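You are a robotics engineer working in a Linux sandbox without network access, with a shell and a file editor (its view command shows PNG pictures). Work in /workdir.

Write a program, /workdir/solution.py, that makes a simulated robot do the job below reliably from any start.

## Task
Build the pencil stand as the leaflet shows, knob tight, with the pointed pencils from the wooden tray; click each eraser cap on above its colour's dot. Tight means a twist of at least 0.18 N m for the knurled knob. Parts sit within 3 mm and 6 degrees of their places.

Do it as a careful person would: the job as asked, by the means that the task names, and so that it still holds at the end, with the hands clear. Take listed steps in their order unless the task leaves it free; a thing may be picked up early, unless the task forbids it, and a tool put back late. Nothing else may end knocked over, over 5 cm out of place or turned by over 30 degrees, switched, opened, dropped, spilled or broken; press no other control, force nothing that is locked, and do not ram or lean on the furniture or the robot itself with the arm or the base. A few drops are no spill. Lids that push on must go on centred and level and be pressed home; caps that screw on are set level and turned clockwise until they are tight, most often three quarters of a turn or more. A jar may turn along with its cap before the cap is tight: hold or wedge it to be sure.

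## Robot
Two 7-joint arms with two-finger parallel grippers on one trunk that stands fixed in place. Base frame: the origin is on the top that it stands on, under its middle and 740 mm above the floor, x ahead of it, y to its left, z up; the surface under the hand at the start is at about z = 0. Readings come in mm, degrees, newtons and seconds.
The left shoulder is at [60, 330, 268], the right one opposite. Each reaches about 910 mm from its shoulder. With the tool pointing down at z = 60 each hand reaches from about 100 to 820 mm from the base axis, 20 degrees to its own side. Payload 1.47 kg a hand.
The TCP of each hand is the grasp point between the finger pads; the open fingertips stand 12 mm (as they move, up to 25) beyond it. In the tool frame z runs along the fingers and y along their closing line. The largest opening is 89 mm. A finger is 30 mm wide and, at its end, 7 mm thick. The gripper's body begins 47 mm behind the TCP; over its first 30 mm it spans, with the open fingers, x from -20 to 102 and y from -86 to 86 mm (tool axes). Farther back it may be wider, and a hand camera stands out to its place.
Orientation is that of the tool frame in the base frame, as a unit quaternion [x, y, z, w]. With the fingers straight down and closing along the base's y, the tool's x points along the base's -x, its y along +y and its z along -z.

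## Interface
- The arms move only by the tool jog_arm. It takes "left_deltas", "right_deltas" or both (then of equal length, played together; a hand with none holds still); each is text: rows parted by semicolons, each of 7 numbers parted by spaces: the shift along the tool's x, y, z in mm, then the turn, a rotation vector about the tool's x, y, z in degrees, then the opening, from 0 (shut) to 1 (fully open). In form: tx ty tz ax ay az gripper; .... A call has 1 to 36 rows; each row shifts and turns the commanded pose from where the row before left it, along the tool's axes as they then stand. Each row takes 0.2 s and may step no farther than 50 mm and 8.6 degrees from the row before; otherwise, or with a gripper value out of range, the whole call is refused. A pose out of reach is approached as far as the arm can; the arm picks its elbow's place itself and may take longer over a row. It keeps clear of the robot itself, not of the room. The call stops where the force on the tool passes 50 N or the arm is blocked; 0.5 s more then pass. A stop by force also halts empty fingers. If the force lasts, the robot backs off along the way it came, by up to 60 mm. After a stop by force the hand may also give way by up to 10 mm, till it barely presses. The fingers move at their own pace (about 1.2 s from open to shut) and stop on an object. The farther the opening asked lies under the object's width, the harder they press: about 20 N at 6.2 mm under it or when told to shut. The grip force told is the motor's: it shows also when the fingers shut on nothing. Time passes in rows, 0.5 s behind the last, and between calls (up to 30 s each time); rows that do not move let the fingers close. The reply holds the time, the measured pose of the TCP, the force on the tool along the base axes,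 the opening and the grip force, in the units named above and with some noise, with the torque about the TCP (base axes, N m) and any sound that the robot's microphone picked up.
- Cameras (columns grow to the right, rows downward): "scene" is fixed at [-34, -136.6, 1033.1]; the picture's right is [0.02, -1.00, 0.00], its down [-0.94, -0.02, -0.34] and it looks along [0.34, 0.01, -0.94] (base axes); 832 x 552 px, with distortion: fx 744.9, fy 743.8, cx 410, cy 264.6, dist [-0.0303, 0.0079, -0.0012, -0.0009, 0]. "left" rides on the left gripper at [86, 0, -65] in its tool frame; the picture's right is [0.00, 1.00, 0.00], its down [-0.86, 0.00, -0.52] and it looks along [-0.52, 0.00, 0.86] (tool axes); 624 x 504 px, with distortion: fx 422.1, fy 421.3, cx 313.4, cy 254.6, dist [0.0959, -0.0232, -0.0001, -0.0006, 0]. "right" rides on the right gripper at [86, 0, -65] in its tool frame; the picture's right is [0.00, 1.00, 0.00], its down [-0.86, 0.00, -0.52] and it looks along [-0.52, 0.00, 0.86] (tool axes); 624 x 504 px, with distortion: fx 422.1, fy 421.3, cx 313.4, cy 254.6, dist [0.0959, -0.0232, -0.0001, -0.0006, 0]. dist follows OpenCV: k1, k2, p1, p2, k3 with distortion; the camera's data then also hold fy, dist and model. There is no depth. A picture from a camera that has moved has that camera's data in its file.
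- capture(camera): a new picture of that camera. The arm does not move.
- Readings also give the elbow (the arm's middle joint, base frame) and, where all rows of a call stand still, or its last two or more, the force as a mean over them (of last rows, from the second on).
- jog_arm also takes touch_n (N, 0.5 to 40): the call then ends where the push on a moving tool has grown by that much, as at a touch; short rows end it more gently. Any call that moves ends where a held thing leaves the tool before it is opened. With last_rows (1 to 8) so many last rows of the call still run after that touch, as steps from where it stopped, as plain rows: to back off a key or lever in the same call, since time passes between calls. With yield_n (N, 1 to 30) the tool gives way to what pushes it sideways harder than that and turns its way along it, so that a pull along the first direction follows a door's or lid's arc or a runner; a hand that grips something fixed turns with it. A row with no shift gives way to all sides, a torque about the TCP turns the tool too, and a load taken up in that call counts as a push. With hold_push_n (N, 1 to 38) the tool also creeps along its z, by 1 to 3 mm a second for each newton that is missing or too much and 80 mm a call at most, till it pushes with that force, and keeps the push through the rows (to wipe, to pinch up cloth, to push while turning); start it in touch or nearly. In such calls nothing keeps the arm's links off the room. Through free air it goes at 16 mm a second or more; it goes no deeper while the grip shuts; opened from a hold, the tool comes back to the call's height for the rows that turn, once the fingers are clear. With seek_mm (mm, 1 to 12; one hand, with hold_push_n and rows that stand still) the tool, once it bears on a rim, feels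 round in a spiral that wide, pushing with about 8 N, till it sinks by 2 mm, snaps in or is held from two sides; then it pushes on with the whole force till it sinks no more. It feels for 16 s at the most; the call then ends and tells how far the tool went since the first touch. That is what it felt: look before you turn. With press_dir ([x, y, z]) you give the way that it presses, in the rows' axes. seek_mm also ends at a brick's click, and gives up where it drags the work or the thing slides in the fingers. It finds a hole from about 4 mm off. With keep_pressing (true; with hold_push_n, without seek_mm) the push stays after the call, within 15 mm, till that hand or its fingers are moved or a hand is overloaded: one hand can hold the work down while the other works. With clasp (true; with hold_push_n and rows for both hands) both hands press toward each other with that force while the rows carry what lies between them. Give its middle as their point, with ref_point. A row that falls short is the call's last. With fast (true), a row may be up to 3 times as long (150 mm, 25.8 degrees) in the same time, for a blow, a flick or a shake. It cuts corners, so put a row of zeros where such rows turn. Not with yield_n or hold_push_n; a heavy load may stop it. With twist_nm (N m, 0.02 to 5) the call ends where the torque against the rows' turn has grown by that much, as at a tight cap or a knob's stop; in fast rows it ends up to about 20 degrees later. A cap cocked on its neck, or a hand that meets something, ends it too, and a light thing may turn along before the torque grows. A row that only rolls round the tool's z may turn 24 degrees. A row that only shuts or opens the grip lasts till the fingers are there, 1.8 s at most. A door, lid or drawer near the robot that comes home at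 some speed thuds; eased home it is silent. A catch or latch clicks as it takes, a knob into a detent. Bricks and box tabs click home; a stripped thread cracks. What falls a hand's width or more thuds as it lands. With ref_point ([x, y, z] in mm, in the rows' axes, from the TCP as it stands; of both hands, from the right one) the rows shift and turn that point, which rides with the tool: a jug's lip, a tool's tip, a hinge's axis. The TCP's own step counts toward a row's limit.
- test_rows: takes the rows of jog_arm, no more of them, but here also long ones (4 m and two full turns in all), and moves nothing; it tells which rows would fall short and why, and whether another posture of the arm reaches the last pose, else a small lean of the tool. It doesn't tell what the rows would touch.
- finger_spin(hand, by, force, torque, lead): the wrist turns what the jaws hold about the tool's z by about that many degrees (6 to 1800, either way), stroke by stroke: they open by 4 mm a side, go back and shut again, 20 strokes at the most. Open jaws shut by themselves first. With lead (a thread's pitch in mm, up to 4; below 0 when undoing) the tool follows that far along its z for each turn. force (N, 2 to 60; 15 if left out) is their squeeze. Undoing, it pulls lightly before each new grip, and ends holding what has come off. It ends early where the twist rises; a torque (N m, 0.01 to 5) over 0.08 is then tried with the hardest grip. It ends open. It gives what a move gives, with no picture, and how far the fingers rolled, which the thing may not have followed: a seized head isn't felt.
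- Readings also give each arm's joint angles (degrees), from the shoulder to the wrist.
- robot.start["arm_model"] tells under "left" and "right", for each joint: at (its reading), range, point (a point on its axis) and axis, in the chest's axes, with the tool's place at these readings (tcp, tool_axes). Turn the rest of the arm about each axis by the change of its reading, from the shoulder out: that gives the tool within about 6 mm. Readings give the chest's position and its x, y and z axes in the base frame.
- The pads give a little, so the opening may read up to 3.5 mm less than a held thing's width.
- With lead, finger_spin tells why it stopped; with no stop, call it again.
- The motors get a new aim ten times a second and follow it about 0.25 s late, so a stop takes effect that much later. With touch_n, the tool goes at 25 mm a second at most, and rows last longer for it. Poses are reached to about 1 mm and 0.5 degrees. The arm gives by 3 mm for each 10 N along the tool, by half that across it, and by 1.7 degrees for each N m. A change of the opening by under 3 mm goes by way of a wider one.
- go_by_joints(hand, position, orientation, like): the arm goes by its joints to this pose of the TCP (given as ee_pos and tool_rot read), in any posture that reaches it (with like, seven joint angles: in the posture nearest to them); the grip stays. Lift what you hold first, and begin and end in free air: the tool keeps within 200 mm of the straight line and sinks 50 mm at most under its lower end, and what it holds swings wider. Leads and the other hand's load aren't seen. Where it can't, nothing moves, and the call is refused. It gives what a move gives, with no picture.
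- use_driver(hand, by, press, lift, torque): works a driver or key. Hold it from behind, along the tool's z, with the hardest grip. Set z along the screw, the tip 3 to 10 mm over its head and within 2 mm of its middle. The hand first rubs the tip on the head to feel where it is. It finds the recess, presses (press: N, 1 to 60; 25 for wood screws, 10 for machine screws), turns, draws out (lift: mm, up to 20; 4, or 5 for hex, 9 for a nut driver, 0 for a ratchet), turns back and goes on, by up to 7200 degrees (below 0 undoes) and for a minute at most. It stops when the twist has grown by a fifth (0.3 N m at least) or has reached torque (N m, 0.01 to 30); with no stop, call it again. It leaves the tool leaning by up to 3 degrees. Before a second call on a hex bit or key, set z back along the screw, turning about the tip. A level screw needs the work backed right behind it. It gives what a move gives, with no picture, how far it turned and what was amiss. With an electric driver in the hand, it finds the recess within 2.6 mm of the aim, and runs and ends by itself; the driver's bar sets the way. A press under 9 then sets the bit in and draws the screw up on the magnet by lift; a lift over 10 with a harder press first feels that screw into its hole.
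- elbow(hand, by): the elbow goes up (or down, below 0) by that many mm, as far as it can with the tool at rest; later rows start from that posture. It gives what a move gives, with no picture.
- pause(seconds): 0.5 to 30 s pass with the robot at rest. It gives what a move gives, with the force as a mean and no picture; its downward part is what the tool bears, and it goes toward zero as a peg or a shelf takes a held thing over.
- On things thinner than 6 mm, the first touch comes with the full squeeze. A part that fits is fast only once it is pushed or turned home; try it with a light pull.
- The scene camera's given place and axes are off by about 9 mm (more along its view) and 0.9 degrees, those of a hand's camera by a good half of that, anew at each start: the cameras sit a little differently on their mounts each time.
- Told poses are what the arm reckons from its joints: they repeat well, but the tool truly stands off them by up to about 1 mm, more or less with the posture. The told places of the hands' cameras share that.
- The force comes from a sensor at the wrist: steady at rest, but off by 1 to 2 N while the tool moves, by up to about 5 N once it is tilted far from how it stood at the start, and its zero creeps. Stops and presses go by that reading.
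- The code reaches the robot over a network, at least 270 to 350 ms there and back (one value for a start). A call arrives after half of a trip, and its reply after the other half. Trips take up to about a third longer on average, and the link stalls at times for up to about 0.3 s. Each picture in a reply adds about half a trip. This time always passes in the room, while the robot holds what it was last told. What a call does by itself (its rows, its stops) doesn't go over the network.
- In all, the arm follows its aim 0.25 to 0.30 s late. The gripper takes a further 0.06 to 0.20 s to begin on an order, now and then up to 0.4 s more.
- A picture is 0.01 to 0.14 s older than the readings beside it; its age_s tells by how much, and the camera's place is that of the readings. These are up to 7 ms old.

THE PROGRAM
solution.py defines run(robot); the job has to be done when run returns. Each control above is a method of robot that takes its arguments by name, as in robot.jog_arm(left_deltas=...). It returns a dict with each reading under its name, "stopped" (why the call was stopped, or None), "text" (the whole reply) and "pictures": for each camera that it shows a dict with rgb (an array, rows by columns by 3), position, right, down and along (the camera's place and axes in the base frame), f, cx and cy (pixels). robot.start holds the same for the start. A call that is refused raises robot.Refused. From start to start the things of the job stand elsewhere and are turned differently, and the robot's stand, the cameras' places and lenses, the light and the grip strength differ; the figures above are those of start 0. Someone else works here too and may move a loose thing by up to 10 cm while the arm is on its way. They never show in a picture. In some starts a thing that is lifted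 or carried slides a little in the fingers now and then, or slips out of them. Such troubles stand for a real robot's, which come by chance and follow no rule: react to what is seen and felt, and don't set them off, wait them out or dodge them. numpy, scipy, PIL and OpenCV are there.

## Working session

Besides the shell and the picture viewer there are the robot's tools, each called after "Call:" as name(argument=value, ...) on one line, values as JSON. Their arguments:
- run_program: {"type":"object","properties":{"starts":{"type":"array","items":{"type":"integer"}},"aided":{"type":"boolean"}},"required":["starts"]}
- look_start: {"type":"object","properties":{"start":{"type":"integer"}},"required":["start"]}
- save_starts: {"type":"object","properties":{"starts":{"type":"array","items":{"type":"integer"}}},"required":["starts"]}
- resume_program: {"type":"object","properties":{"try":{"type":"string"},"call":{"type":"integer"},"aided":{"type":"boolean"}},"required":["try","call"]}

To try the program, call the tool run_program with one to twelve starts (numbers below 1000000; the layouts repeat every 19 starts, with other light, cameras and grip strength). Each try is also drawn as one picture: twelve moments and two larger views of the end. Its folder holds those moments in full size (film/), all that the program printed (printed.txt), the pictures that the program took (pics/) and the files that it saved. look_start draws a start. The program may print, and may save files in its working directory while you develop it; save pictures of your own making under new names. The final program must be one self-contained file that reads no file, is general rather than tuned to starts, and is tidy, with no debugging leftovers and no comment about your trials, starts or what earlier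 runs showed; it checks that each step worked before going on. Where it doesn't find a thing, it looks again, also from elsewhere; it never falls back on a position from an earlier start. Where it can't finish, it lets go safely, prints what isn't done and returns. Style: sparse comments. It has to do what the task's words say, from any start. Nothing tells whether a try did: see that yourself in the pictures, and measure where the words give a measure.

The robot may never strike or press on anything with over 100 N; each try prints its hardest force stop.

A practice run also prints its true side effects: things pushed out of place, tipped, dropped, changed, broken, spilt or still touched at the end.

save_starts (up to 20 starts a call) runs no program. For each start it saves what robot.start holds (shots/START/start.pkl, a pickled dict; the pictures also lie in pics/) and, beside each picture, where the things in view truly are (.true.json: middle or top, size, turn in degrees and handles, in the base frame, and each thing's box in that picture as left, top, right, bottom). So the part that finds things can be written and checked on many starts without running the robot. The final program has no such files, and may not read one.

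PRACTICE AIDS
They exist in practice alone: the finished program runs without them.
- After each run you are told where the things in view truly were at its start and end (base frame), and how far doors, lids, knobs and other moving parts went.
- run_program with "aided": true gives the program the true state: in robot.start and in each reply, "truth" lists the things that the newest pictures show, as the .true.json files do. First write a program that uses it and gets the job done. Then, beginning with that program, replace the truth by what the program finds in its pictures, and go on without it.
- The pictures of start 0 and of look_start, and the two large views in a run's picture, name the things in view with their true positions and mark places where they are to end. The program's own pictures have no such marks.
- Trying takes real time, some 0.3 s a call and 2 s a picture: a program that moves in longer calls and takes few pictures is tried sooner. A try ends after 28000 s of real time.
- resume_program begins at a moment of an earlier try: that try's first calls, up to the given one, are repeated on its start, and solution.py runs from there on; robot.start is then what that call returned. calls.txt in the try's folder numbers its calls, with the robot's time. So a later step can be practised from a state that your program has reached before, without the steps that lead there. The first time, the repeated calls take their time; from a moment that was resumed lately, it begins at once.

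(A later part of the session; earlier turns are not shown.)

```bash
cd /workdir && cat build.sh && wc -l src/* dev/* && cat src/a_head.py src/b_arm.py
```

```text
#!/bin/bash
cd /workdir; cat src/[a-z]_*.py "$@" > solution.py; python3 -m py_compile solution.py
   56 src/a_head.py
  126 src/b_arm.py
  147 src/c_hand.py
  247 src/d_view.py
   58 src/e_parts.py
  156 src/g_cell.py
   30 dev/collect.py
   29 dev/common.py
   53 dev/lib0.py
   11 dev/rec.py
  913 total
"""Builds the pencil stand. Lengths are in mm and angles in degrees, in the base frame."""
import cv2
import numpy as np
from scipy import ndimage
from scipy.optimize import least_squares
from scipy.spatial.transform import Rotation

UP = np.array([0.0, 0.0, 1.0])
FULL_GAP = 88.8
TIP = 24.5
CAMERA_PITCH = 31.2


class Trouble(Exception):
    """A step can't go on as planned."""


def vec(*values):
    return np.array(values, float)


def unit(v):
    return v / (np.linalg.norm(v, axis=-1, keepdims=True) + 1e-12)


def wrap(angle, period=360.0):
    return (angle + period / 2) % period - period / 2


def towards(angle):
    a = np.radians(angle)
    return np.stack([np.cos(a), np.sin(a), 0 * a], -1)


def bearing(v):
    return np.degrees(np.arctan2(v[..., 1], v[..., 0]))


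def at_height(p, z):
    return vec(p[0], p[1], z)


def turned(rotvec):
    return Rotation.from_rotvec(rotvec, degrees=True).as_matrix()


def rotvec_of(matrix):
    return Rotation.from_matrix(matrix).as_rotvec(degrees=True)


def tool_axes(heading, lean=0.0):
    """The camera stands towards the heading; the fingers lean that way from straight down."""
    heading, lean = np.broadcast_arrays(np.asarray(heading, float), np.radians(lean))
    ahead, sin, cos = towards(heading), np.sin(lean)[..., None], np.cos(lean)[..., None]
    x, z = ahead * cos + UP * sin, ahead * sin - UP * cos
    return np.stack([x, np.cross(z, x), z], -1)


# ---------------------------------------------------------------- kinematics

class Chain:
    """Forward and inverse kinematics of one arm, on batches of postures."""

    def __init__(self, start, side):
        model = start["arm_model"][side]
        chest, axes = np.array(start["chest position"]), np.array(start["chest axes"])
        self.zero = np.array(model["at"], float)
        self.low, self.high = np.array(model["range"], float).T
        self.points = chest + np.array(model["point"]) @ axes
        self.axes = unit(np.array(model["axis"]) @ axes)
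        self.tcp = chest + np.array(model["tcp"]) @ axes
        self.tool = Rotation.from_matrix((np.array(model["tool_axes"]) @ axes).T).as_matrix()
        self.shoulder = self.points[0]
        self.sense = np.sign(self.axes[0, 2])
        self.skew = np.cross(np.eye(3), self.axes[:, None])

    def forward(self, q):
        """Joint points, joint axes, the TCP and the tool's axes."""
        delta = np.radians(np.atleast_2d(q) - self.zero)[..., None, None]
        rot, shift = np.tile(np.eye(3), (len(delta), 1, 1)), np.zeros((len(delta), 3))
        points, axes = [], []
        for i, k in enumerate(self.skew):
            points.append(rot @ self.points[i] + shift)
            axes.append(rot @ self.axes[i])
            rot = rot @ (np.eye(3) + np.sin(delta[:, i]) * k + (1 - np.cos(delta[:, i])) * (k @ k))
            shift = points[-1] - rot @ self.points[i]
        return np.stack(points, 1), np.stack(axes, 1), rot @ self.tcp + shift, rot @ self.tool

    def seed(self, p, axes):
        wrist = p - 247 * axes[..., 2] - self.shoulder
        azimuth = bearing(wrist)
        heading = bearing(axes[..., 1]) + 90
        q = np.tile(vec(0, -10, 0, 115, 0, 70, 0), (len(p), 1))
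        q[:, 0] = self.sense * azimuth
        q[:, 6] = self.sense * wrap(azimuth - heading)
        return q

    def solve(self, p, axes, seed=None):
        """Elbow-up postures for the poses, and which of them reach."""
        p, axes = np.atleast_2d(p), axes.reshape(-1, 3, 3)
        count = max(len(p), len(axes))
        p, axes = np.broadcast_to(p, (count, 3)), np.broadcast_to(axes, (count, 3, 3))
        q = self.seed(p, axes) if seed is None else np.array(np.broadcast_to(seed, (count, 7)))
        free = [0, 1, 3, 4, 5, 6]
        for _ in range(30):
            points, joint_axes, tcp, tool = self.forward(q)
            error = np.hstack([(p - tcp) / 300, np.radians(rotvec_of(axes @ tool.transpose(0, 2, 1)))])
            jac = np.concatenate([np.cross(joint_axes, tcp[:, None] - points) / 300, joint_axes], 2)[:, free]
            step = np.linalg.solve(jac @ jac.transpose(0, 2, 1) + 2e-3 * np.eye(6), jac @ error[..., None])[..., 0]
            step = np.degrees(step)
            q[:, free] += step / np.maximum(1, np.abs(step).max(1, keepdims=True) / 20)
            if seed is None:
                q[:, 6] = wrap(q[:, 6])
            if np.abs(step).max() < 0.02:
                break
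        return q, np.abs(error).max(1) < 0.004

    def ease(self, q):
        """How far a posture is from joint limits and singular ones; below 0 it won't do."""
        limits = np.minimum(q - self.low, self.high - q) - vec(8, 8, 8, 3, 8, 8, 6)
        return np.minimum.reduce([limits.min(1), q[:, 3] - 36, q[:, 5] - 10])

    def bodies(self, q, gap, load=None):
        """Spheres round the links and round the hand with its load, as x, y, z, radius."""
        points, axes, tcp, tool = self.forward(q)
        shoulder, elbow, wrist = points[:, 1], points[:, 3], points[:, 5]
        top = tcp - 247 * tool[..., 2]
        links = [shoulder + (elbow - shoulder) * t for t in (0.0, 0.35, 0.7, 1.0)]
        links += [elbow + (wrist - elbow) * t for t in (0.2, 0.4, 0.6, 0.8, 1.0)]
        links += [top, top + 45 * tool[..., 2]]
        radii = vec(70, 68, 66, 66, 62, 70, 76, 76, 72, 52, 48)
        links = np.dstack([np.stack(links, 1), np.tile(radii, (len(tcp), 1))])
        local = hand_spheres(gap) if load is None else np.vstack([hand_spheres(gap), load])
        centres = tcp[:, None] + local[:, :3] @ tool.transpose(0, 2, 1)
        return links, np.dstack([centres, np.tile(local[:, 3], (len(tcp), 1))])


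def fingertip(gap):
    """How far the fingertips stand beyond the TCP."""
    return np.interp(gap, [0, 18, 31, 44, 67, 89], [24.3, 24.8, 24.3, 23, 19, 12])


def hand_spheres(gap):
    end, half = fingertip(gap), gap / 2
    spheres = [(0, 0, -160, 46), (86, 0, -68, 24), (66, 0, -90, 13), (48, 0, -104, 13)]
    for side in (-1, 1):
        spheres += [(3, side * 17, -122, 40), (4, side * 22, -90, 34)]
        spheres += [(x, side * y, -60, 14) for x in (-7, 17) for y in (12, 38)]
        spheres += [(0, side * (half + 24), end - 70, 20), (0, side * (half + 12), end - 46, 13)]
        for x in (-10, 0, 10):
            spheres += [(x, side * (half + 3.5), end - 5, 5), (x, side * (half + 7), end - 17, 7),
                        (x, side * (half + 7), end - 30, 7)]
    return np.array(spheres, float)


class Room:
    """What the arms keep clear of: the table, upright cylinders and boxes."""

    def __init__(self):
        self.cylinders = {}
        self.boxes = {}

    def put(self, name, p, radius, top):
        self.cylinders[name] = vec(p[0], p[1], radius, top)

    def distance(self, spheres, skip=()):
        centres, radii = spheres[..., :3], spheres[..., 3]
        gaps = [np.full(radii.shape, 1e3) if "table" in skip else centres[..., 2]]
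        for name, (x, y, radius, top) in self.cylinders.items():
            if name not in skip:
                side, above = np.hypot(centres[..., 0] - x, centres[..., 1] - y) - radius, centres[..., 2] - top
                gaps.append(np.hypot(np.maximum(side, 0), np.maximum(above, 0)) + np.minimum(np.maximum(side, above), 0))
        for name, (middle, axes, half) in self.boxes.items():
            if name not in skip:
                out = np.abs((centres - middle) @ axes) - half
                gaps.append(np.linalg.norm(np.maximum(out, 0), axis=-1) + np.minimum(out.max(-1), 0))
        return (np.min(gaps, 0) - radii).min(-1)


def sphere_gap(a, b):
    apart = np.linalg.norm(a[..., :, None, :3] - b[..., None, :, :3], axis=-1)
    return (apart - a[..., :, None, 3] - b[..., None, :, 3]).min((-1, -2))
```

```bash
cd /workdir && cat src/c_hand.py src/d_view.py
```

```text
# ---------------------------------------------------------------- moving

class Hand:
    """One arm with its gripper and camera; it tracks the commanded pose."""

    def __init__(self, robot, side, room):
        self.robot, self.side, self.room = robot, side, room
        self.chain = Chain(robot.start, side)
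        self.other = None
        self.opening = FULL_GAP
        self.load = None
        self.mount = np.zeros(6)
        self.calibrated = False
        self.sounds = ""
        self.note(robot.start)
        self.p, self.axes = self.tcp, self.tool

    def note(self, reply):
        self.reply = reply
        self.tcp = np.array(reply[self.side + "_ee_pos"], float)
        self.tool = Rotation.from_quat(reply[self.side + "_tool_rot"]).as_matrix()
        self.q = np.array(reply[self.side + "_joint angles"], float)
        self.gap = reply[self.side + "_finger_gap"]
        self.force = np.array(reply[self.side + "_wrist_force"], float)
        self.torque = np.array(reply[self.side + "_wrist_torque"], float)
        return reply

    def clearance(self, q, skip=(), gap=None, load=None):
        """The least distance to the room, and to the robot beyond a margin."""
        links, tool = self.chain.bodies(q, self.opening if gap is None else gap, load)
        column = np.array([[*self.chain.shoulder[:2], z, 62] for z in (30, 90, 150, 210)])
        other = np.concatenate(self.other.chain.bodies(self.other.q, FULL_GAP), 1)
        return np.minimum.reduce([
            self.room.distance(tool, [*skip, self.side]),
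            self.room.distance(links[:, 2:], [self.side]) - 10,
            sphere_gap(tool, links[:, :5]) - 4,
            sphere_gap(np.concatenate([tool, links[:, 7:]], 1), column) - 4,
            sphere_gap(np.concatenate([tool, links], 1), other) - 25])

    def postures(self, p, axes, skip=(), gap=None, load=None):
        """Postures for the poses, with their ease and their clearance."""
        q, reached = self.chain.solve(p, axes)
        return q, np.where(reached, self.chain.ease(q), -99), self.clearance(q, skip, gap, load)

    def route(self, goal):
        """Postures to pass on a clear way to the goal."""
        def raised(q, by):
            tcp, tool = self.chain.forward(q)[2:]
            inward = unit(at_height(self.chain.shoulder - tcp[0], 0))
            for pull in (0, 40, 90, 150):
                above, reached = self.chain.solve(tcp + by * UP + pull * inward, tool, q)
                if reached[0] and self.chain.ease(above)[0] > -5:
                    return above[0]
            return q

        def worst(stops):
            legs = [np.linspace(a, b, 3 + int(np.abs(b - a).max() / 3)) for a, b in zip(stops, stops[1:])]
            path = np.vstack(legs)
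            tcp = self.chain.forward(path)[2]
            near_end = np.minimum(*[np.linalg.norm(tcp - tcp[i], axis=1) + np.abs(path - path[i]).max(1) + 4 * extra
                                    for i, extra in ((0, spare[0]), (-1, spare[1]))]) / 4
            return (self.clearance(path, load=self.load) - np.minimum(near_end - 3, 18)).min()

        spare = self.clearance(np.array([self.q, goal]), load=self.load)
        best = None
        for rise in (0, 50, 110, 180, 260):
            first, last = raised(self.q, rise), raised(goal, rise)
            middle = (first + last) / 2
            tucked = vec(middle[0], -25, 0, 100, 0, 105, middle[6])
            ways = [[last], [first], [first, last], [first, raised(middle, rise), last], [first, tucked, last]]
            for way in ways if rise else [[]]:
                margin = worst([self.q, *way, goal])
                if margin >= 0:
                    return way
                if best is None or margin > best[0]:
                    best = margin, way
        if best[0] < -10:
            raise Trouble(f"the {self.side} arm finds no clear way")
        return best[1]

    def go(self, p, axes, q=None):
        """Moves by the joints, on a clear way."""
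        if q is None:
            q, ease, _ = self.postures(p, axes)
            if ease[0] < -4:
                raise Trouble(f"the {self.side} arm can't reach {np.round(p)}")
            q = q[0]
        stops = [self.q, *self.route(q), q]
        for a, b in zip(stops, stops[1:]):
            count = int(np.ceil(max(abs(b[0] - a[0]) / 60, np.abs(b - a)[1:6].max() / 80, 0.01)))
            for i in range(1, count + 1):
                like = a + (b - a) * i / count
                if b is q and i == count:
                    self.reach(p, axes, like)
                elif np.abs(like - self.q).max() > 1:
                    self.reach(*[value[0] for value in self.chain.forward(like)[2:]], like)

    def reach(self, p, axes, like):
        try:
            reply = self.robot.go_by_joints(
                hand=self.side, position=[float(v) for v in p], like=[float(v) for v in like],
                orientation=[float(v) for v in Rotation.from_matrix(axes).as_quat()])
        except self.robot.Refused as refusal:
            raise Trouble(f"the {self.side} arm can't go there: {refusal}") from None
        self.note(reply)
        self.p, self.axes = np.array(p, float), axes
        if reply["stopped"] or np.linalg.norm(self.tcp - self.p) > 6:
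            self.p, self.axes = self.tcp, self.tool
            raise Trouble(f"the {self.side} arm was stopped: {reply['stopped']}")

    def jog(self, rows, **options):
        text = "; ".join(" ".join(f"{v:.4f}" for v in [*row, self.opening / FULL_GAP]) for row in rows)
        return self.note(self.robot.jog_arm(**{self.side + "_deltas": text}, **options))

    def slide(self, p, axes=None, step=25.0, **options):
        """Moves straight; tells whether it got there without a stop."""
        axes = self.axes if axes is None else axes
        shift, turn = p - self.p, rotvec_of(self.axes.T @ axes)
        count = int(np.ceil(max(np.linalg.norm(shift) / step, np.linalg.norm(turn) / 8, 1)))
        for first in range(0, count, 36):
            rows, start, now = [], self.p, self.axes
            for _ in range(min(36, count - first)):
                rows.append([*(now.T @ shift / count), *(turn / count)])
                now = now @ turned(turn / count)
            stopped = self.jog(rows, **options)["stopped"]
            self.p, self.axes = start + shift * len(rows) / count, now
            if stopped or np.linalg.norm(self.tcp - self.p) > 8:
                along = start + unit(shift) * (unit(shift) @ (self.tcp - start))
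                on_line = np.linalg.norm(along - self.tcp) < 2 and np.linalg.norm(turn) < 0.1
                self.p, self.axes = (along, self.axes) if on_line else (self.tcp, self.tool)
                return False
        return True

    def set_fingers(self, opening):
        self.opening = float(np.clip(opening, 0, FULL_GAP))
        self.jog([np.zeros(6)] * 2)

    def look(self):
        return View(self.robot.capture(camera=self.side)["pictures"][self.side], self)

    def viewpoints(self, target, distance, heading, pitch):
        """Tool poses from which the camera looks at the target, pitched that far from straight down."""
        axes = tool_axes(heading, CAMERA_PITCH - np.asarray(pitch, float))
        sight = axes @ vec(-np.sin(np.radians(CAMERA_PITCH)), 0, np.cos(np.radians(CAMERA_PITCH)))
        return target - sight * np.asarray(distance, float)[..., None] - axes @ vec(86, 0, -65), axes


# ---------------------------------------------------------------- seeing

# Hue from and to, least saturation, least brightness relative to the table.
TONES = {"red": (-9, 12, 0.62, 0.3), "orange": (14, 36, 0.74, 0.35), "green": (100, 165, 0.42, 0.22),
         "blue": (196, 240, 0.36, 0.25), "purple": (255, 305, 0.3, 0.2), "pink": (318, 357, 0.24, 0.55),
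         "brass": (20, 56, 0.55, 0.08), "yellow": (36, 54, 0.7, 0.45),
         "beech": (24, 44, 0.33, 0.8), "walnut": (2, 31, 0.24, 0.2)}
COLOURS = ("red", "orange", "green", "blue", "purple", "pink")


class View:
    """A picture with its camera model; the hand's mount correction applies."""

    def __init__(self, picture, hand):
        self.hand, self.rgb = hand, picture["rgb"]
        self.tcp, self.tool, self.gap = hand.tcp, hand.tool, hand.gap
        self.told_place = np.array(picture["position"], float)
        self.told_axes = np.array([picture["right"], picture["down"], picture["along"]], float).T
        self.matrix = np.array([[picture["f"], 0, picture["cx"]],
                                [0, picture.get("fy", picture["f"]), picture["cy"]], [0, 0, 1]])
        self.dist = np.array(picture.get("dist", np.zeros(5)), float)
        self.size = np.array(self.rgb.shape[1::-1])
        self.layers = {}

    def camera(self):
        mount = self.hand.mount
        return self.told_place + self.told_axes @ mount[:3], self.told_axes @ turned(mount[3:])

    def project(self, points):
        place, axes = self.camera()
        local = (points - place) @ axes
        x, y = np.moveaxis(np.clip(local[..., :2] / np.maximum(local[..., 2:], 1), -1.5, 1.5), -1, 0)
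        k1, k2, p1, p2, k3 = self.dist
        r = x * x + y * y
        scale = 1 + r * (k1 + r * (k2 + r * k3))
        flat = [x * scale + 2 * p1 * x * y + p2 * (r + 2 * x * x), y * scale + p1 * (r + 2 * y * y) + 2 * p2 * x * y]
        return np.stack(flat, -1) * self.matrix.diagonal()[:2] + self.matrix[:2, 2]

    def on_level(self, pixels, z):
        place, axes = self.camera()
        flat = cv2.undistortPoints(np.array(pixels, float).reshape(-1, 1, 2), self.matrix, self.dist)[:, 0]
        rays = np.c_[flat, np.ones(len(flat))] @ axes.T
        return place + rays * ((z - place[2]) / np.minimum(rays[:, 2:], -1e-3))

    def scale(self, point):
        """Pixels for each mm at the point."""
        place, axes = self.camera()
        return self.matrix[0, 0] / max((point - place) @ axes[:, 2], 1)

    def shows(self, points, border=4):
        """Which points are in the picture and not behind a finger."""
        pixels = self.project(points)
        shown = ((pixels > border) & (pixels < self.size - 1 - border)).all(-1)
        eye, ends = (self.camera()[0] - self.tcp) @ self.tool, (points - self.tcp) @ self.tool
        end, half = fingertip(self.gap), self.gap / 2
        for side in (-1, 1):
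            shown &= ~crosses_box(eye, ends, vec(0, side * (half + 3.5), end - 20), vec(16.5, 5, 21.5))
            shown &= ~crosses_box(eye, ends, vec(0, side * (half + 9), end - 45), vec(17, 8, 35))
        return shown

    def smooth(self):
        if "smooth" not in self.layers:
            self.layers["smooth"] = cv2.GaussianBlur(self.rgb.astype(np.float32), (0, 0), 0.9)
        return self.layers["smooth"]

    def hsv(self):
        """Hue, saturation and brightness, with the table as neutral grey of brightness 1."""
        if "hsv" not in self.layers:
            pixels = cv2.blur(self.smooth(), (5, 5))[::3, ::3].reshape(-1, 3)
            pixels = pixels[(pixels.min(1) > 45) & (pixels.max(1) < 215)]
            casts = np.log(pixels[:, [0, 2]] / pixels[:, 1:2])
            counts, edges, _ = np.histogram2d(*casts.T, bins=44, range=[[-0.22, 0.22]] * 2)
            peak = edges[list(np.unravel_index(cv2.GaussianBlur(counts, (0, 0), 1.2).argmax(), counts.shape))]
            grey = pixels[np.linalg.norm(casts - peak - 0.005, axis=1) < 0.035]
            table = np.median(grey, 0) if len(grey) > 300 else vec(110, 106, 100)
            hsv = cv2.cvtColor((self.smooth() / table).astype(np.float32), cv2.COLOR_RGB2HSV)
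            self.layers["hsv"] = hsv.astype(np.float16)
        return np.moveaxis(self.layers["hsv"].astype(np.float32), -1, 0)

    def mask(self, tone):
        if tone not in self.layers:
            hue, saturation, value = self.hsv()
            first, last, vivid, bright = TONES[tone]
            mask = ((hue - first) % 360 < last - first) & (saturation > vivid) & (value > bright)
            self.layers[tone] = mask
        return self.layers[tone]

    def blobs(self, mask, z, least, most):
        """Where the patches of the mask lie at height z whose area in square mm is in the range."""
        _, _, stats, centres = cv2.connectedComponentsWithStats(mask.astype(np.uint8))
        large = np.flatnonzero(stats[1:, 4] >= 12) + 1
        if not len(large):
            return []
        return [p for p, area in zip(self.on_level(centres[large], z), stats[large, 4])
                if least < area / self.scale(p) ** 2 < most]

    def edges(self, pixels, normals, reach):
        """How far along each normal the best edge lies, and how strong it is."""
        steps = np.arange(-reach - 1, reach + 1.01, 0.25)
        grid = (pixels[:, None] + normals[:, None] * steps[:, None]).astype(np.float32)
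        profile = cv2.remap(self.smooth(), grid[..., 0], grid[..., 1], cv2.INTER_LINEAR, borderMode=cv2.BORDER_REPLICATE)
        slope = np.linalg.norm(profile[:, 8:] - profile[:, :-8], axis=2)
        steps = steps[4:-4]
        peaks = np.zeros(slope.shape, bool)
        peaks[:, 1:-1] = (slope[:, 1:-1] >= slope[:, :-2]) & (slope[:, 1:-1] > slope[:, 2:])
        best = (np.minimum(slope, 45) * peaks * np.exp(-0.5 * (steps / reach) ** 2)).argmax(1)
        strength = (slope * peaks)[np.arange(len(best)), best]
        weights = np.maximum(slope - 0.75 * strength[:, None], 0) * (np.abs(steps - steps[best, None]) < 1.3)
        return (weights @ steps) / (weights.sum(1) + 1e-9), strength


def crosses_box(eye, ends, middle, half):
    way = ends - eye
    way = np.where(np.abs(way) < 1e-9, 1e-9, way)
    a, b = (middle - half - eye) / way, (middle + half - eye) / way
    enter, leave = np.minimum(a, b).max(-1), np.maximum(a, b).min(-1)
    return (enter < leave) & (enter < 1) & (leave > 0)


class Pose:
    def __init__(self, p, axes=np.eye(3)):
        self.p, self.axes = np.array(p, float), axes

    @classmethod
    def upright(cls, p, yaw=0.0):
        return cls(p, turned(UP * yaw))

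    @property
    def yaw(self):
        return bearing(self.axes[:, 0])

    @property
    def tilt(self):
        return np.degrees(np.arccos(np.clip(self.axes[2, 2], -1, 1)))

    def __call__(self, points):
        return self.p + points @ self.axes.T

    def __mul__(self, inner):
        return Pose(self(inner.p), self.axes @ inner.axes)

    def inverse(self):
        return Pose(-self.p @ self.axes, self.axes.T)

    def nudged(self, delta):
        return Pose(self.p + delta[:3], turned(delta[3:]) @ self.axes)


def ring(radius, z, centre=(0, 0), count=32, first=0.0):
    return vec(centre[0], centre[1], z) + radius * towards(first + np.arange(count) * 360 / count)


def lathe(*profile):
    return np.vstack([ring(radius, z) for radius, z in profile])


def block(x, y, bottom, top):
    return np.array([(i * x, j * y, z) for z in (bottom, top) for i, j in ((1, 1), (-1, 1), (-1, -1), (1, -1))], float)


def inside(polygon, pixels, margin=0.0):
    edges = np.roll(polygon, -1, 0) - polygon
    normals = unit(np.c_[edges[:, 1], -edges[:, 0]])
    return (((pixels[:, None] - polygon) * normals).sum(2) < margin).all(1)


class Shape:
    """Convex solids, seen by their outline, and closed lines on faces that look upward."""

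    def __init__(self, solids=(), lines=()):
        pieces = [*solids, *lines]
        self.vertices = np.vstack(pieces)
        groups = np.split(np.arange(len(self.vertices)), np.cumsum([len(piece) for piece in pieces])[:-1])
        self.solids, self.lines = groups[:len(solids)], groups[len(solids):]

    def hulls(self, pixels):
        return [group[cv2.convexHull(pixels[group].astype(np.float32), returnPoints=False)[:, 0]] for group in self.solids]

    def marks(self, view, pose):
        """Points on the visible edges, as two vertices and a share, with their normals in the picture."""
        pixels = view.project(pose(self.vertices))
        hulls = self.hulls(pixels)
        eye = pose.inverse()(view.camera()[0])
        lines = [line for line in self.lines if eye[2] > self.vertices[line[0], 2] + 10]
        found = []
        for loop in hulls + lines:
            after = np.roll(loop, -1)
            edges = pixels[after] - pixels[loop]
            ends = np.cumsum(np.linalg.norm(edges, axis=1))
            spots = (np.arange(0, 1, 1 / np.clip(ends[-1] // 3, 12, 110)) + 0.003) % 1 * ends[-1]
            k = np.searchsorted(ends, spots)
            share = 1 - (ends[k] - spots) / (np.linalg.norm(edges[k], axis=1) + 1e-9)
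            mark = np.c_[loop[k], after[k], share, unit(np.c_[edges[k, 1], -edges[k, 0]])]
            if any(loop is hull for hull in hulls):
                spots = pixels[loop[k]] + edges[k] * share[:, None]
                covered = [inside(pixels[hull], spots, 0.3) for hull in hulls if hull is not loop]
                mark = mark[~np.any(covered, 0)] if covered else mark
            found.append(mark)
        marks = np.vstack(found) if found else np.zeros((0, 5))
        return marks[view.shows(pose(self.points(marks)))]

    def points(self, marks):
        first, second = self.vertices[marks[:, 0].astype(int)], self.vertices[marks[:, 1].astype(int)]
        return first + (second - first) * marks[:, 2:3]


def fit(views, shape, pose, spread, reaches=(6, 4, 2.5, 2), mount=False, keep=None):
    """Moves the pose till the shape's edges lie on those of the pictures.

    The spread tells how far each of the six degrees of freedom may be off, 0 for a fixed one. With mount, the
    camera's seat is fitted too. Gives the pose and the least share of edges that any picture confirms.
    """
    free = np.flatnonzero(spread)
    spread = np.r_[np.array(spread, float)[free], (6, 6, 8, 1, 1, 1) if mount else ()]
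    x = np.r_[np.zeros(len(free)), views[0].hand.mount if mount else ()]

    def placed(x):
        if mount:
            views[0].hand.mount = x[len(free):].copy()
        return pose.nudged(np.bincount(free, x[:len(free)], 6))

    def misses(x):
        now = placed(x)
        return [((view.project(now(points)) - pixels) * normals).sum(1) for view, points, pixels, normals, _ in seen]

    def residuals(x):
        miss = np.concatenate(misses(x))
        return np.r_[np.sign(miss) * np.sqrt(np.log1p((miss / (0.22 * reach)) ** 2)), x / spread]

    for reach in reaches:
        now, seen = placed(x), []
        for view in views:
            marks = shape.marks(view, now)
            if keep:
                marks = marks[keep(view, now(shape.points(marks)))]
            if len(marks) >= 8:
                points, normals = shape.points(marks), marks[:, 3:]
                pixels = view.project(now(points))
                offsets, strength = view.edges(pixels, normals, reach)
                good = strength > 7
                seen.append((view, points[good], (pixels + normals * offsets[:, None])[good], normals[good], len(marks)))
        if not seen:
            return pose, 0.0
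        x = least_squares(residuals, x, diff_step=None, max_nfev=25, xtol=1e-4, ftol=1e-5).x
    return placed(x), min((np.abs(miss) < 1.0).sum() / entry[-1] for miss, entry in zip(misses(x), seen))
```

```bash
cd /workdir && cat src/e_parts.py src/g_cell.py dev/rec.py dev/collect.py dev/common.py tmp/sv.py
```

```text
# ---------------------------------------------------------------- the kit

BASE_TOP, DOT_CIRCLE, HOLE_CIRCLE = 12.3, 65.7, 45.0
SIXTHS = np.arange(6) * 60.0
DOTS = Shape(lines=[ring(7.65, BASE_TOP, DOT_CIRCLE * towards(a)) for a in SIXTHS])


def find_base(view):
    """The base's pose, its x axis through the blue dot, and each colour's bearing from that."""
    dots = [(p, colour) for colour in COLOURS for p in view.blobs(view.mask(colour), BASE_TOP, 90, 330)]
    best = None
    for a, _ in dots:
        for b, _ in dots:
            if abs(np.linalg.norm(b - a) - DOT_CIRCLE) > 6:
                continue
            middle = a + turned(UP * 60) @ (b - a)
            yaw = bearing(a - middle)
            places = middle + DOT_CIRCLE * towards(yaw + SIXTHS)
            hits = {colour: k for p, colour in dots for k in range(6) if np.linalg.norm(places[k] - p) < 8}
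            if len(set(hits.values())) == len(hits) >= 5 and (best is None or len(hits) > len(best[2])):
                best = middle, yaw, hits
    if best is None:
        return None
    middle, yaw, hits = best
    for colour in set(COLOURS) - set(hits):
        hits[colour] = (set(range(6)) - set(hits.values())).pop()
    pose = Pose.upright(at_height(middle, 0), yaw + 60 * hits["blue"])
    pose, support = fit([view], DOTS, pose, (10, 10, 10, 0, 0, 5))
    return (pose, {colour: 60.0 * (k - hits["blue"]) % 360 for colour, k in hits.items()}) if support > 0.45 else None


LEAFLET_WIDTH, LEAFLET_HEIGHT, LEAFLET_SLOPE = 423.0, 308.0, 57.0


def find_leaflet(views, base):
    """The pose of the lower edge of the leaflet, which stands behind the base."""
    rise = vec(np.cos(np.radians(LEAFLET_SLOPE)), 0, np.sin(np.radians(LEAFLET_SLOPE)))
    across, half = vec(0, 1, 0), LEAFLET_WIDTH / 2
    rim = [(y * across, rise) for y in np.linspace(10 - half, half - 10, 20)]
    rim += [(s * half * across + t * rise, -s * across) for s in (-1, 1) for t in np.linspace(15, 280, 10)]
    local = np.array([[p + 7 * inward, p - 7 * inward] for p, inward in rim])
    grid = np.array(np.meshgrid(np.arange(130, 330, 7.0), np.arange(-170, 110, 9.0), 0)).reshape(3, -1).T + base.p
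    best = (0.0, None)
    for yaw in np.arange(-18, 19, 2.0):
        points = grid[:, None, None] + local @ turned(UP * yaw).T
        score = np.zeros(len(grid))
        for view in views:
            if np.linalg.norm(view.tcp[:2] - grid.mean(0)[:2]) < 450:
                pixels = np.round(view.project(points)).astype(int)
                shown = ((pixels >= 0) & (pixels < view.size)).all((-1, -2))
                pixels = np.clip(pixels, 0, view.size - 1)
                light = np.log(view.smooth()[pixels[..., 1], pixels[..., 0], 0] + 10)
                score += (np.clip(light[..., 0] - light[..., 1], -0.3, 0.3) * shown * (light[..., 0] > 4.4)).sum(1)
        if score.max() > best[0]:
            best = score.max(), Pose.upright(at_height(grid[score.argmax()], 0), yaw)
    return best[1] if best[0] > 5 else None


# ---------------------------------------------------------------- the work cell

class Cell:
    """Both hands, the room and what the cameras have shown of it."""

    def __init__(self, robot):
        self.robot, self.room = robot, Room()
        self.left, self.right = Hand(robot, "left", self.room), Hand(robot, "right", self.room)
        self.left.other, self.right.other = self.right, self.left
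        self.hands = [self.left, self.right]
        self.room.put("mast", (5, 0), 75, 140)
        self.room.put("pole", (-30, 0), 45, 1100)
        for hand in self.hands:
            self.room.put(hand.side, hand.chain.shoulder, 62, 330)
        self.room.boxes["scene camera"] = np.array(robot.start["pictures"]["scene"]["position"]), np.eye(3), vec(20, 20, 20)
        self.room.boxes["unseen"] = vec(400, 0, 0), np.eye(3), vec(600, 2000, 125)
        self.room.boxes["leaflet"] = vec(900, 0, 0), np.eye(3), vec(330, 2000, 270)
        self.spots = np.array(np.meshgrid(np.arange(0, 701, 35.0), np.arange(-805, 850, 35.0), 13.0)).reshape(3, -1).T
        self.seen = np.zeros(len(self.spots))
        self.views, self.visited = [], set()
        self.base = self.bearings = None
        self.parked = set()

    def use(self, hand):
        """Gets the other hand out of the way."""
        self.parked.discard(hand)
        self.park(hand.other)
        return hand

    def park(self, hand):
        if hand not in self.parked:
            outward = np.sign(hand.chain.shoulder[1]) * np.array([100.0, 115, 85, 130])
            places = at_height(hand.chain.shoulder, 400) + 400 * towards(outward)
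            q, _, clear = hand.postures(places, tool_axes(outward))
            k = np.argmax(np.minimum(clear, 40))
            hand.go(places[k], tool_axes(outward[k]), q[k])
            self.parked.add(hand)

    def covered(self, hand, p, axes, spots):
        """Which spots each of the tool poses would show."""
        eyes = p + axes @ vec(86, 0, -65)
        local = (spots - eyes[:, None]) @ (axes @ turned(vec(0, -CAMERA_PITCH, 0)))
        down, across = -local[..., 0] / local[..., 2], np.abs(local[..., 1] / local[..., 2])
        shown = (local[..., 2] > 0) & (np.abs(down) < 0.52) & (across < np.where(down < 0.17, 0.65, 0.3))
        shown &= np.linalg.norm(local, axis=2) < 600
        for k, eye in enumerate(eyes):
            for name in ("left", "right", "mast", "tray", "stand"):
                if name in self.room.cylinders:
                    x, y, radius, top = self.room.cylinders[name]
                    shown[k] &= ~crosses_box(eye, spots, vec(x, y, 0), vec(radius + 10, radius + 10, top + 40))
            middle, frame, half = self.room.boxes["leaflet"]
            if self.base:
                shown[k] &= ~crosses_box((eye - middle) @ frame, (spots - middle) @ frame, np.zeros(3), half)
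        return shown

    def survey(self, wanted, times=1, most=8, until=None):
        """Takes pictures from above till the wanted spots have been seen so many times."""
        fresh, current = [], None
        azimuth, radius, turn, lean = np.array(np.meshgrid(
            np.arange(-90, 120, 18.0), (300.0, 400, 480), (0.0, -90, 90, -150, 150), (10.0, 31, 48))).reshape(4, -1)
        options = {}
        for hand in self.hands:
            outward = azimuth * np.sign(hand.chain.shoulder[1])
            p, axes = at_height(hand.chain.shoulder, 345) + radius[:, None] * towards(outward), tool_axes(outward + turn, lean)
            q, reached = hand.chain.solve(p, axes)
            links, tool = hand.chain.bodies(q, FULL_GAP)
            fine = reached & (hand.chain.ease(q) > 5) & (self.room.distance(np.concatenate([links[:, 4:], tool], 1)) > 35)
            fine &= sphere_gap(tool, links[:, :5]) > 20
            options[hand] = p, axes, q, self.covered(hand, p, axes, self.spots) & fine[:, None]
        for _ in range(most):
            need = wanted * (self.seen < times)
            gains = {hand: (shown @ need.astype(float)) * (1 - np.abs(q - hand.q).max(1) / 900) * (1 if hand is current else 0.6)
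                     for hand, (_, _, q, shown) in options.items()}
            for hand, k in self.visited:
                gains[hand][k] = 0
            current = max(self.hands, key=lambda hand: gains[hand].max())
            k = gains[current].argmax()
            if gains[current][k] < 1:
                break
            p, axes, q, shown = (value[k] for value in options[current])
            self.visited.add((current, k))
            self.use(current).go(p, axes, q)
            fresh.append(current.look())
            self.seen += shown
            if until and until(fresh[-1]):
                break
        self.views += fresh
        return fresh

    def find_stand(self):
        def shows_base(view):
            self.base, self.bearings = find_base(view) or (None, None)
            return self.base

        middle = (np.abs(self.spots[:, 0] - 300) < 160) & (np.abs(self.spots[:, 1]) < 450)
        for times, wanted in ((1, middle), (2, middle), (3, np.ones(len(middle), bool))):
            if not self.base:
                self.survey(wanted, times, until=shows_base)
        if not self.base:
            raise Trouble("the base wasn't found")

    def kit_spots(self, beyond=0):
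        aside = self.spots[:, 1] - self.base.p[1]
        behind = (self.spots[:, 0] > self.base.p[0] + 260) & (np.abs(aside + 45) < 190)
        tray = (aside < -170) & (np.abs(self.spots[:, 0] - 300) > 190 + beyond)
        return (aside > -480 - beyond) & (aside < 510 + beyond) & ~behind & ~tray

    def find_room(self):
        """Puts the leaflet, the stand and the neighbouring benches into the room."""
        leaflet = find_leaflet(self.views, self.base)
        margin = 4 if leaflet else 50
        leaflet = leaflet or Pose(self.base.p + vec(230, -40, 0))
        slope = leaflet * Pose((0, 0, 0), turned(vec(0, -LEAFLET_SLOPE, 0)))
        self.room.boxes["leaflet"] = (slope(vec(LEAFLET_HEIGHT / 2, 0, -90)), slope.axes,
                                      vec(LEAFLET_HEIGHT / 2, LEAFLET_WIDTH / 2, 90) + margin)
        for side, near in ((1, 560), (-1, 680)):
            y = self.base.p[1] + side * (near + 400)
            self.room.boxes[f"bench {side}"] = vec(450, y, 0), np.eye(3), vec(300, 400, 130)
            self.room.boxes[f"easel {side}"] = vec(760, y + side * 60, 0), np.eye(3), vec(220, 400, 270)
        self.room.put("base", self.base.p, 77, BASE_TOP)
        self.room.put("post", self.base.p, 13, 120)
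        self.room.boxes["unseen"] = vec(400, 0, 0), np.eye(3), vec(600, 2000, 42)

    def viewpoint(self, hand, target, distance, pitch, heading=None, unlike=()):
        """A reachable, clear pose from which the hand's camera sees the target, near to the wishes."""
        headings, pitches, distances = np.array(np.meshgrid(
            np.arange(0, 360, 15.0), pitch + vec(0, -14, 14), distance * vec(1, 1.3))).reshape(3, -1)
        p, axes = hand.viewpoints(target, distances, headings, pitches)
        q, ease, clear = hand.postures(p, axes, load=hand.load)
        cost = np.abs(q - hand.q).max(1) / 6 if heading is None else np.abs(wrap(headings - heading)) / 2
        cost += np.abs(pitches - pitch) + 100 * (distances / distance - 1) - np.minimum(ease, 15) - np.minimum(clear, 25)
        for view in unlike:
            cost += np.maximum(70 - np.abs(wrap(headings - bearing(view.tool[:, 1]) - 90)), 0)
        cost[(ease < 0) | (clear < 8) | ~self.covered(hand, p, axes, target[None])[:, 0]] = np.inf
        k = cost.argmin()
        return (p[k], axes[k], q[k]) if np.isfinite(cost[k]) else None

    def calibrate(self, hand):
        """Finds how the hand's camera sits on its mount, from the base's dots seen from all round."""
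        outward, views = bearing(self.base.p - hand.chain.shoulder), []
        self.use(hand)
        for turn, pitch, distance in ((-140, 31, 215), (-70, 8, 260), (0, 45, 230), (70, 31, 300), (140, 31, 215)):
            pose = self.viewpoint(hand, self.base.p + 15 * UP, distance, pitch, outward + turn)
            if pose:
                hand.go(*pose)
                views.append(hand.look())
        if len(views) < 3:
            return None
        base = self.base
        for spread, reaches in (((10, 10, 0, 0, 0, 3), (22, 14, 8)), ((10, 10, 0.5, 0, 0, 3), (5, 3, 2, 2))):
            base, support = fit(views, DOTS, Pose(at_height(base.p, 0), base.axes), spread, reaches, mount=True)
        hand.calibrated = support > 0.4
        print(hand.side, hand.mount.round(2), base.p.round(2), round(base.yaw, 2), support)
        return base if hand.calibrated else None

import pickle
TRUTH={}; COUNT=[0]; TAG=['']
def _look(h):
    r=h.robot.capture(camera=h.side)
    for t in r.get('truth',[]): TRUTH[(t['name'],tuple(t['centre']))]=t
    COUNT[0]+=1
    pickle.dump(dict(pic=r['pictures'][h.side],side=h.side,tcp=h.tcp,tool=h.tool,gap=h.gap,q=h.q,mount=h.mount,truth=r.get('truth')),open('v_%03d_%s.pkl'%(COUNT[0],TAG[0]),'wb'))
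    return View(r['pictures'][h.side],h)
Hand.look=_look
np.set_printoptions(precision=2,suppress=True,linewidth=200)

def run(robot):
    for t in robot.start.get('truth',[]): TRUTH[(t['name'],tuple(t['centre']))]=t
    c=Cell(robot); TAG[0]='sv'
    c.find_stand(); print('base',c.base.p,len(c.views))
    c.survey(c.kit_spots()); print(len(c.views),(c.kit_spots()&(c.seen==0)).sum())
    c.find_room(); print('leaflet',c.room.boxes['leaflet'][0])
    TAG[0]='cal'; bases={}
    for h in sorted(c.hands,key=lambda h:h in c.parked): bases[h.side]=c.calibrate(h)
    b=bases['right'] or bases['left']; c.base=b
    things=[(t['name'].replace(' ','-'),np.array(t['centre'],float)) for t in TRUTH.values() if 'pencil' not in t['name'] and 'cap' not in t['name']]
    for col in COLOURS:
        ps=[p for v in c.views for p in v.blobs(v.mask(col),13,70,420) if np.linalg.norm(p-b.p)>85 and p[1]-b.p[1]<480 and c.room.distance(np.array([[*p,0]]),['table','unseen'])>5]
        ps=[p for p in ps if p[1]-b.p[1]>-170 or p[0]>430]
        if col=='orange': ps=[p for p in ps if all(np.linalg.norm(p-q)>(65 if 'disc' in n else 25) for n,q in things)]
        if ps: things.append((col,max(ps,key=lambda p:sum(np.linalg.norm(p-q)<15 for q in ps))))
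    pen=np.mean([t['centre'] for t in TRUTH.values() if 'pencil' in t['name']],0)
    plan=[]
    for n,p in things:
        hs=[h for h in c.hands if h.calibrated and 200<np.linalg.norm((p-h.chain.shoulder)[:2])<640] or [min(c.hands,key=lambda h:np.linalg.norm(p-h.chain.shoulder))]
        plan.append((hs[0].side,n,p))
    for side,n,p in sorted(plan,key=lambda x:x[0])+[('right','tray',pen)]:
        h=c.use(getattr(c,side)); TAG[0]=n; vs=[]
        for d,pitch in ([(300,15),(300,31)] if n=='tray' else [(220,31),(190,31)] if 'disc' in n else [(200,31),(170,31)])+EXTRA*[(170,55),(170,5)]:
            pose=c.viewpoint(h,p,d,pitch,unlike=vs)
            if not pose: print('no view',n,p); continue
            try: h.go(*pose)
            except Trouble as e: print(n,e); continue
            vs.append(h.look())
    pickle.dump(dict(truth=list(TRUTH.values()),things=things,base=(b.p,b.yaw),mounts={h.side:h.mount for h in c.hands}),open('truth.pkl','wb'))
import sys, pickle, glob, json, os, time
exec(''.join(open(f).read() for f in sorted(glob.glob('/workdir/src/[a-z]_*.py'))))
np.set_printoptions(precision=2,suppress=True,linewidth=200)
class FakeHand:
    def __init__(s,side): s.side=side; s.mount=np.zeros(6); s.load=None
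def loadview(f,hands):
    d=pickle.load(open(f,'rb'))
    h=hands.setdefault(d['side'],FakeHand(d['side']))
    h.tcp,h.tool,h.gap=d['tcp'],d['tool'],d['gap']
    if 'mount' in d and not getattr(h,'fixed',0): h.mount=d['mount']
    v=View(d['pic'],h); v.d=d; v.name=f
    return v
def draw(view,items,centre=None,half=70,sc=3,gamma=0.75,label=''):
    im=(255*(view.rgb[:,:,::-1]/255.)**gamma).astype(np.uint8)
    if centre is None: o=np.zeros(2); im=cv2.resize(im,None,fx=sc,fy=sc,interpolation=cv2.INTER_CUBIC)
    else:
        o=np.round(view.project(centre))-half
        im=cv2.getRectSubPix(im,(2*half+1,2*half+1),tuple(map(float,o+half))); im=cv2.resize(im,None,fx=sc,fy=sc,interpolation=cv2.INTER_CUBIC)
    for sh,pose in items:
        m=sh.marks(view,pose)
        for u in view.project(pose(sh.points(m))):
            cv2.circle(im,tuple(int(v) for v in np.round(((u-o+.5)*sc-.5)*16)),16 if sc>1.5 else 8,(255,255,0),-1,cv2.LINE_AA,4)
    cv2.putText(im,label,(3,12),0,0.4,(0,255,255),1)
    return im
def sheet(ims,out,cols):
    h=max(i.shape[0] for i in ims); w=max(i.shape[1] for i in ims)
    ims=[np.pad(i,((0,h-i.shape[0]),(0,w-i.shape[1]),(0,0))) for i in ims]
    while len(ims)%cols: ims.append(ims[0]*0)
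    cv2.imwrite(out,np.vstack([np.hstack(ims[k:k+cols]) for k in range(0,len(ims),cols)]))
import sys, cv2, numpy as np, pickle, glob, os
def load(f): return pickle.load(open(f,'rb'))
def show(files,out='tmp/a.png',cols=2,scale=1.0,crop=None):
    ims=[]
    for f in files:
        i=(load(f)['pic']['rgb'][:,:,::-1] if f.endswith('pkl') else cv2.imread(f))
        if crop: i=i[crop[0]:crop[1],crop[2]:crop[3]]
        i=cv2.resize(i,None,fx=scale,fy=scale,interpolation=cv2.INTER_CUBIC if scale>1 else cv2.INTER_AREA)
        cv2.putText(i,f[5:-4].replace('pics/',''),(3,14),0,0.45,(0,255,255),1); ims.append(i)
    h=max(i.shape[0] for i in ims); w=max(i.shape[1] for i in ims)
    ims=[np.pad(i,((0,h-i.shape[0]),(0,w-i.shape[1]),(0,0))) for i in ims]
    while len(ims)%cols: ims.append(ims[0]*0)
    cv2.imwrite(out,np.vstack([np.hstack(ims[k:k+cols]) for k in range(0,len(ims),cols)]))
if __name__=='__main__':
    crop=None; a=sys.argv[1:]
    if a[0]=='-c': crop=[int(v) for v in a[1].split(',')]; a=a[2:]
    show(a[3:],a[0],int(a[1]),float(a[2]),crop)
```

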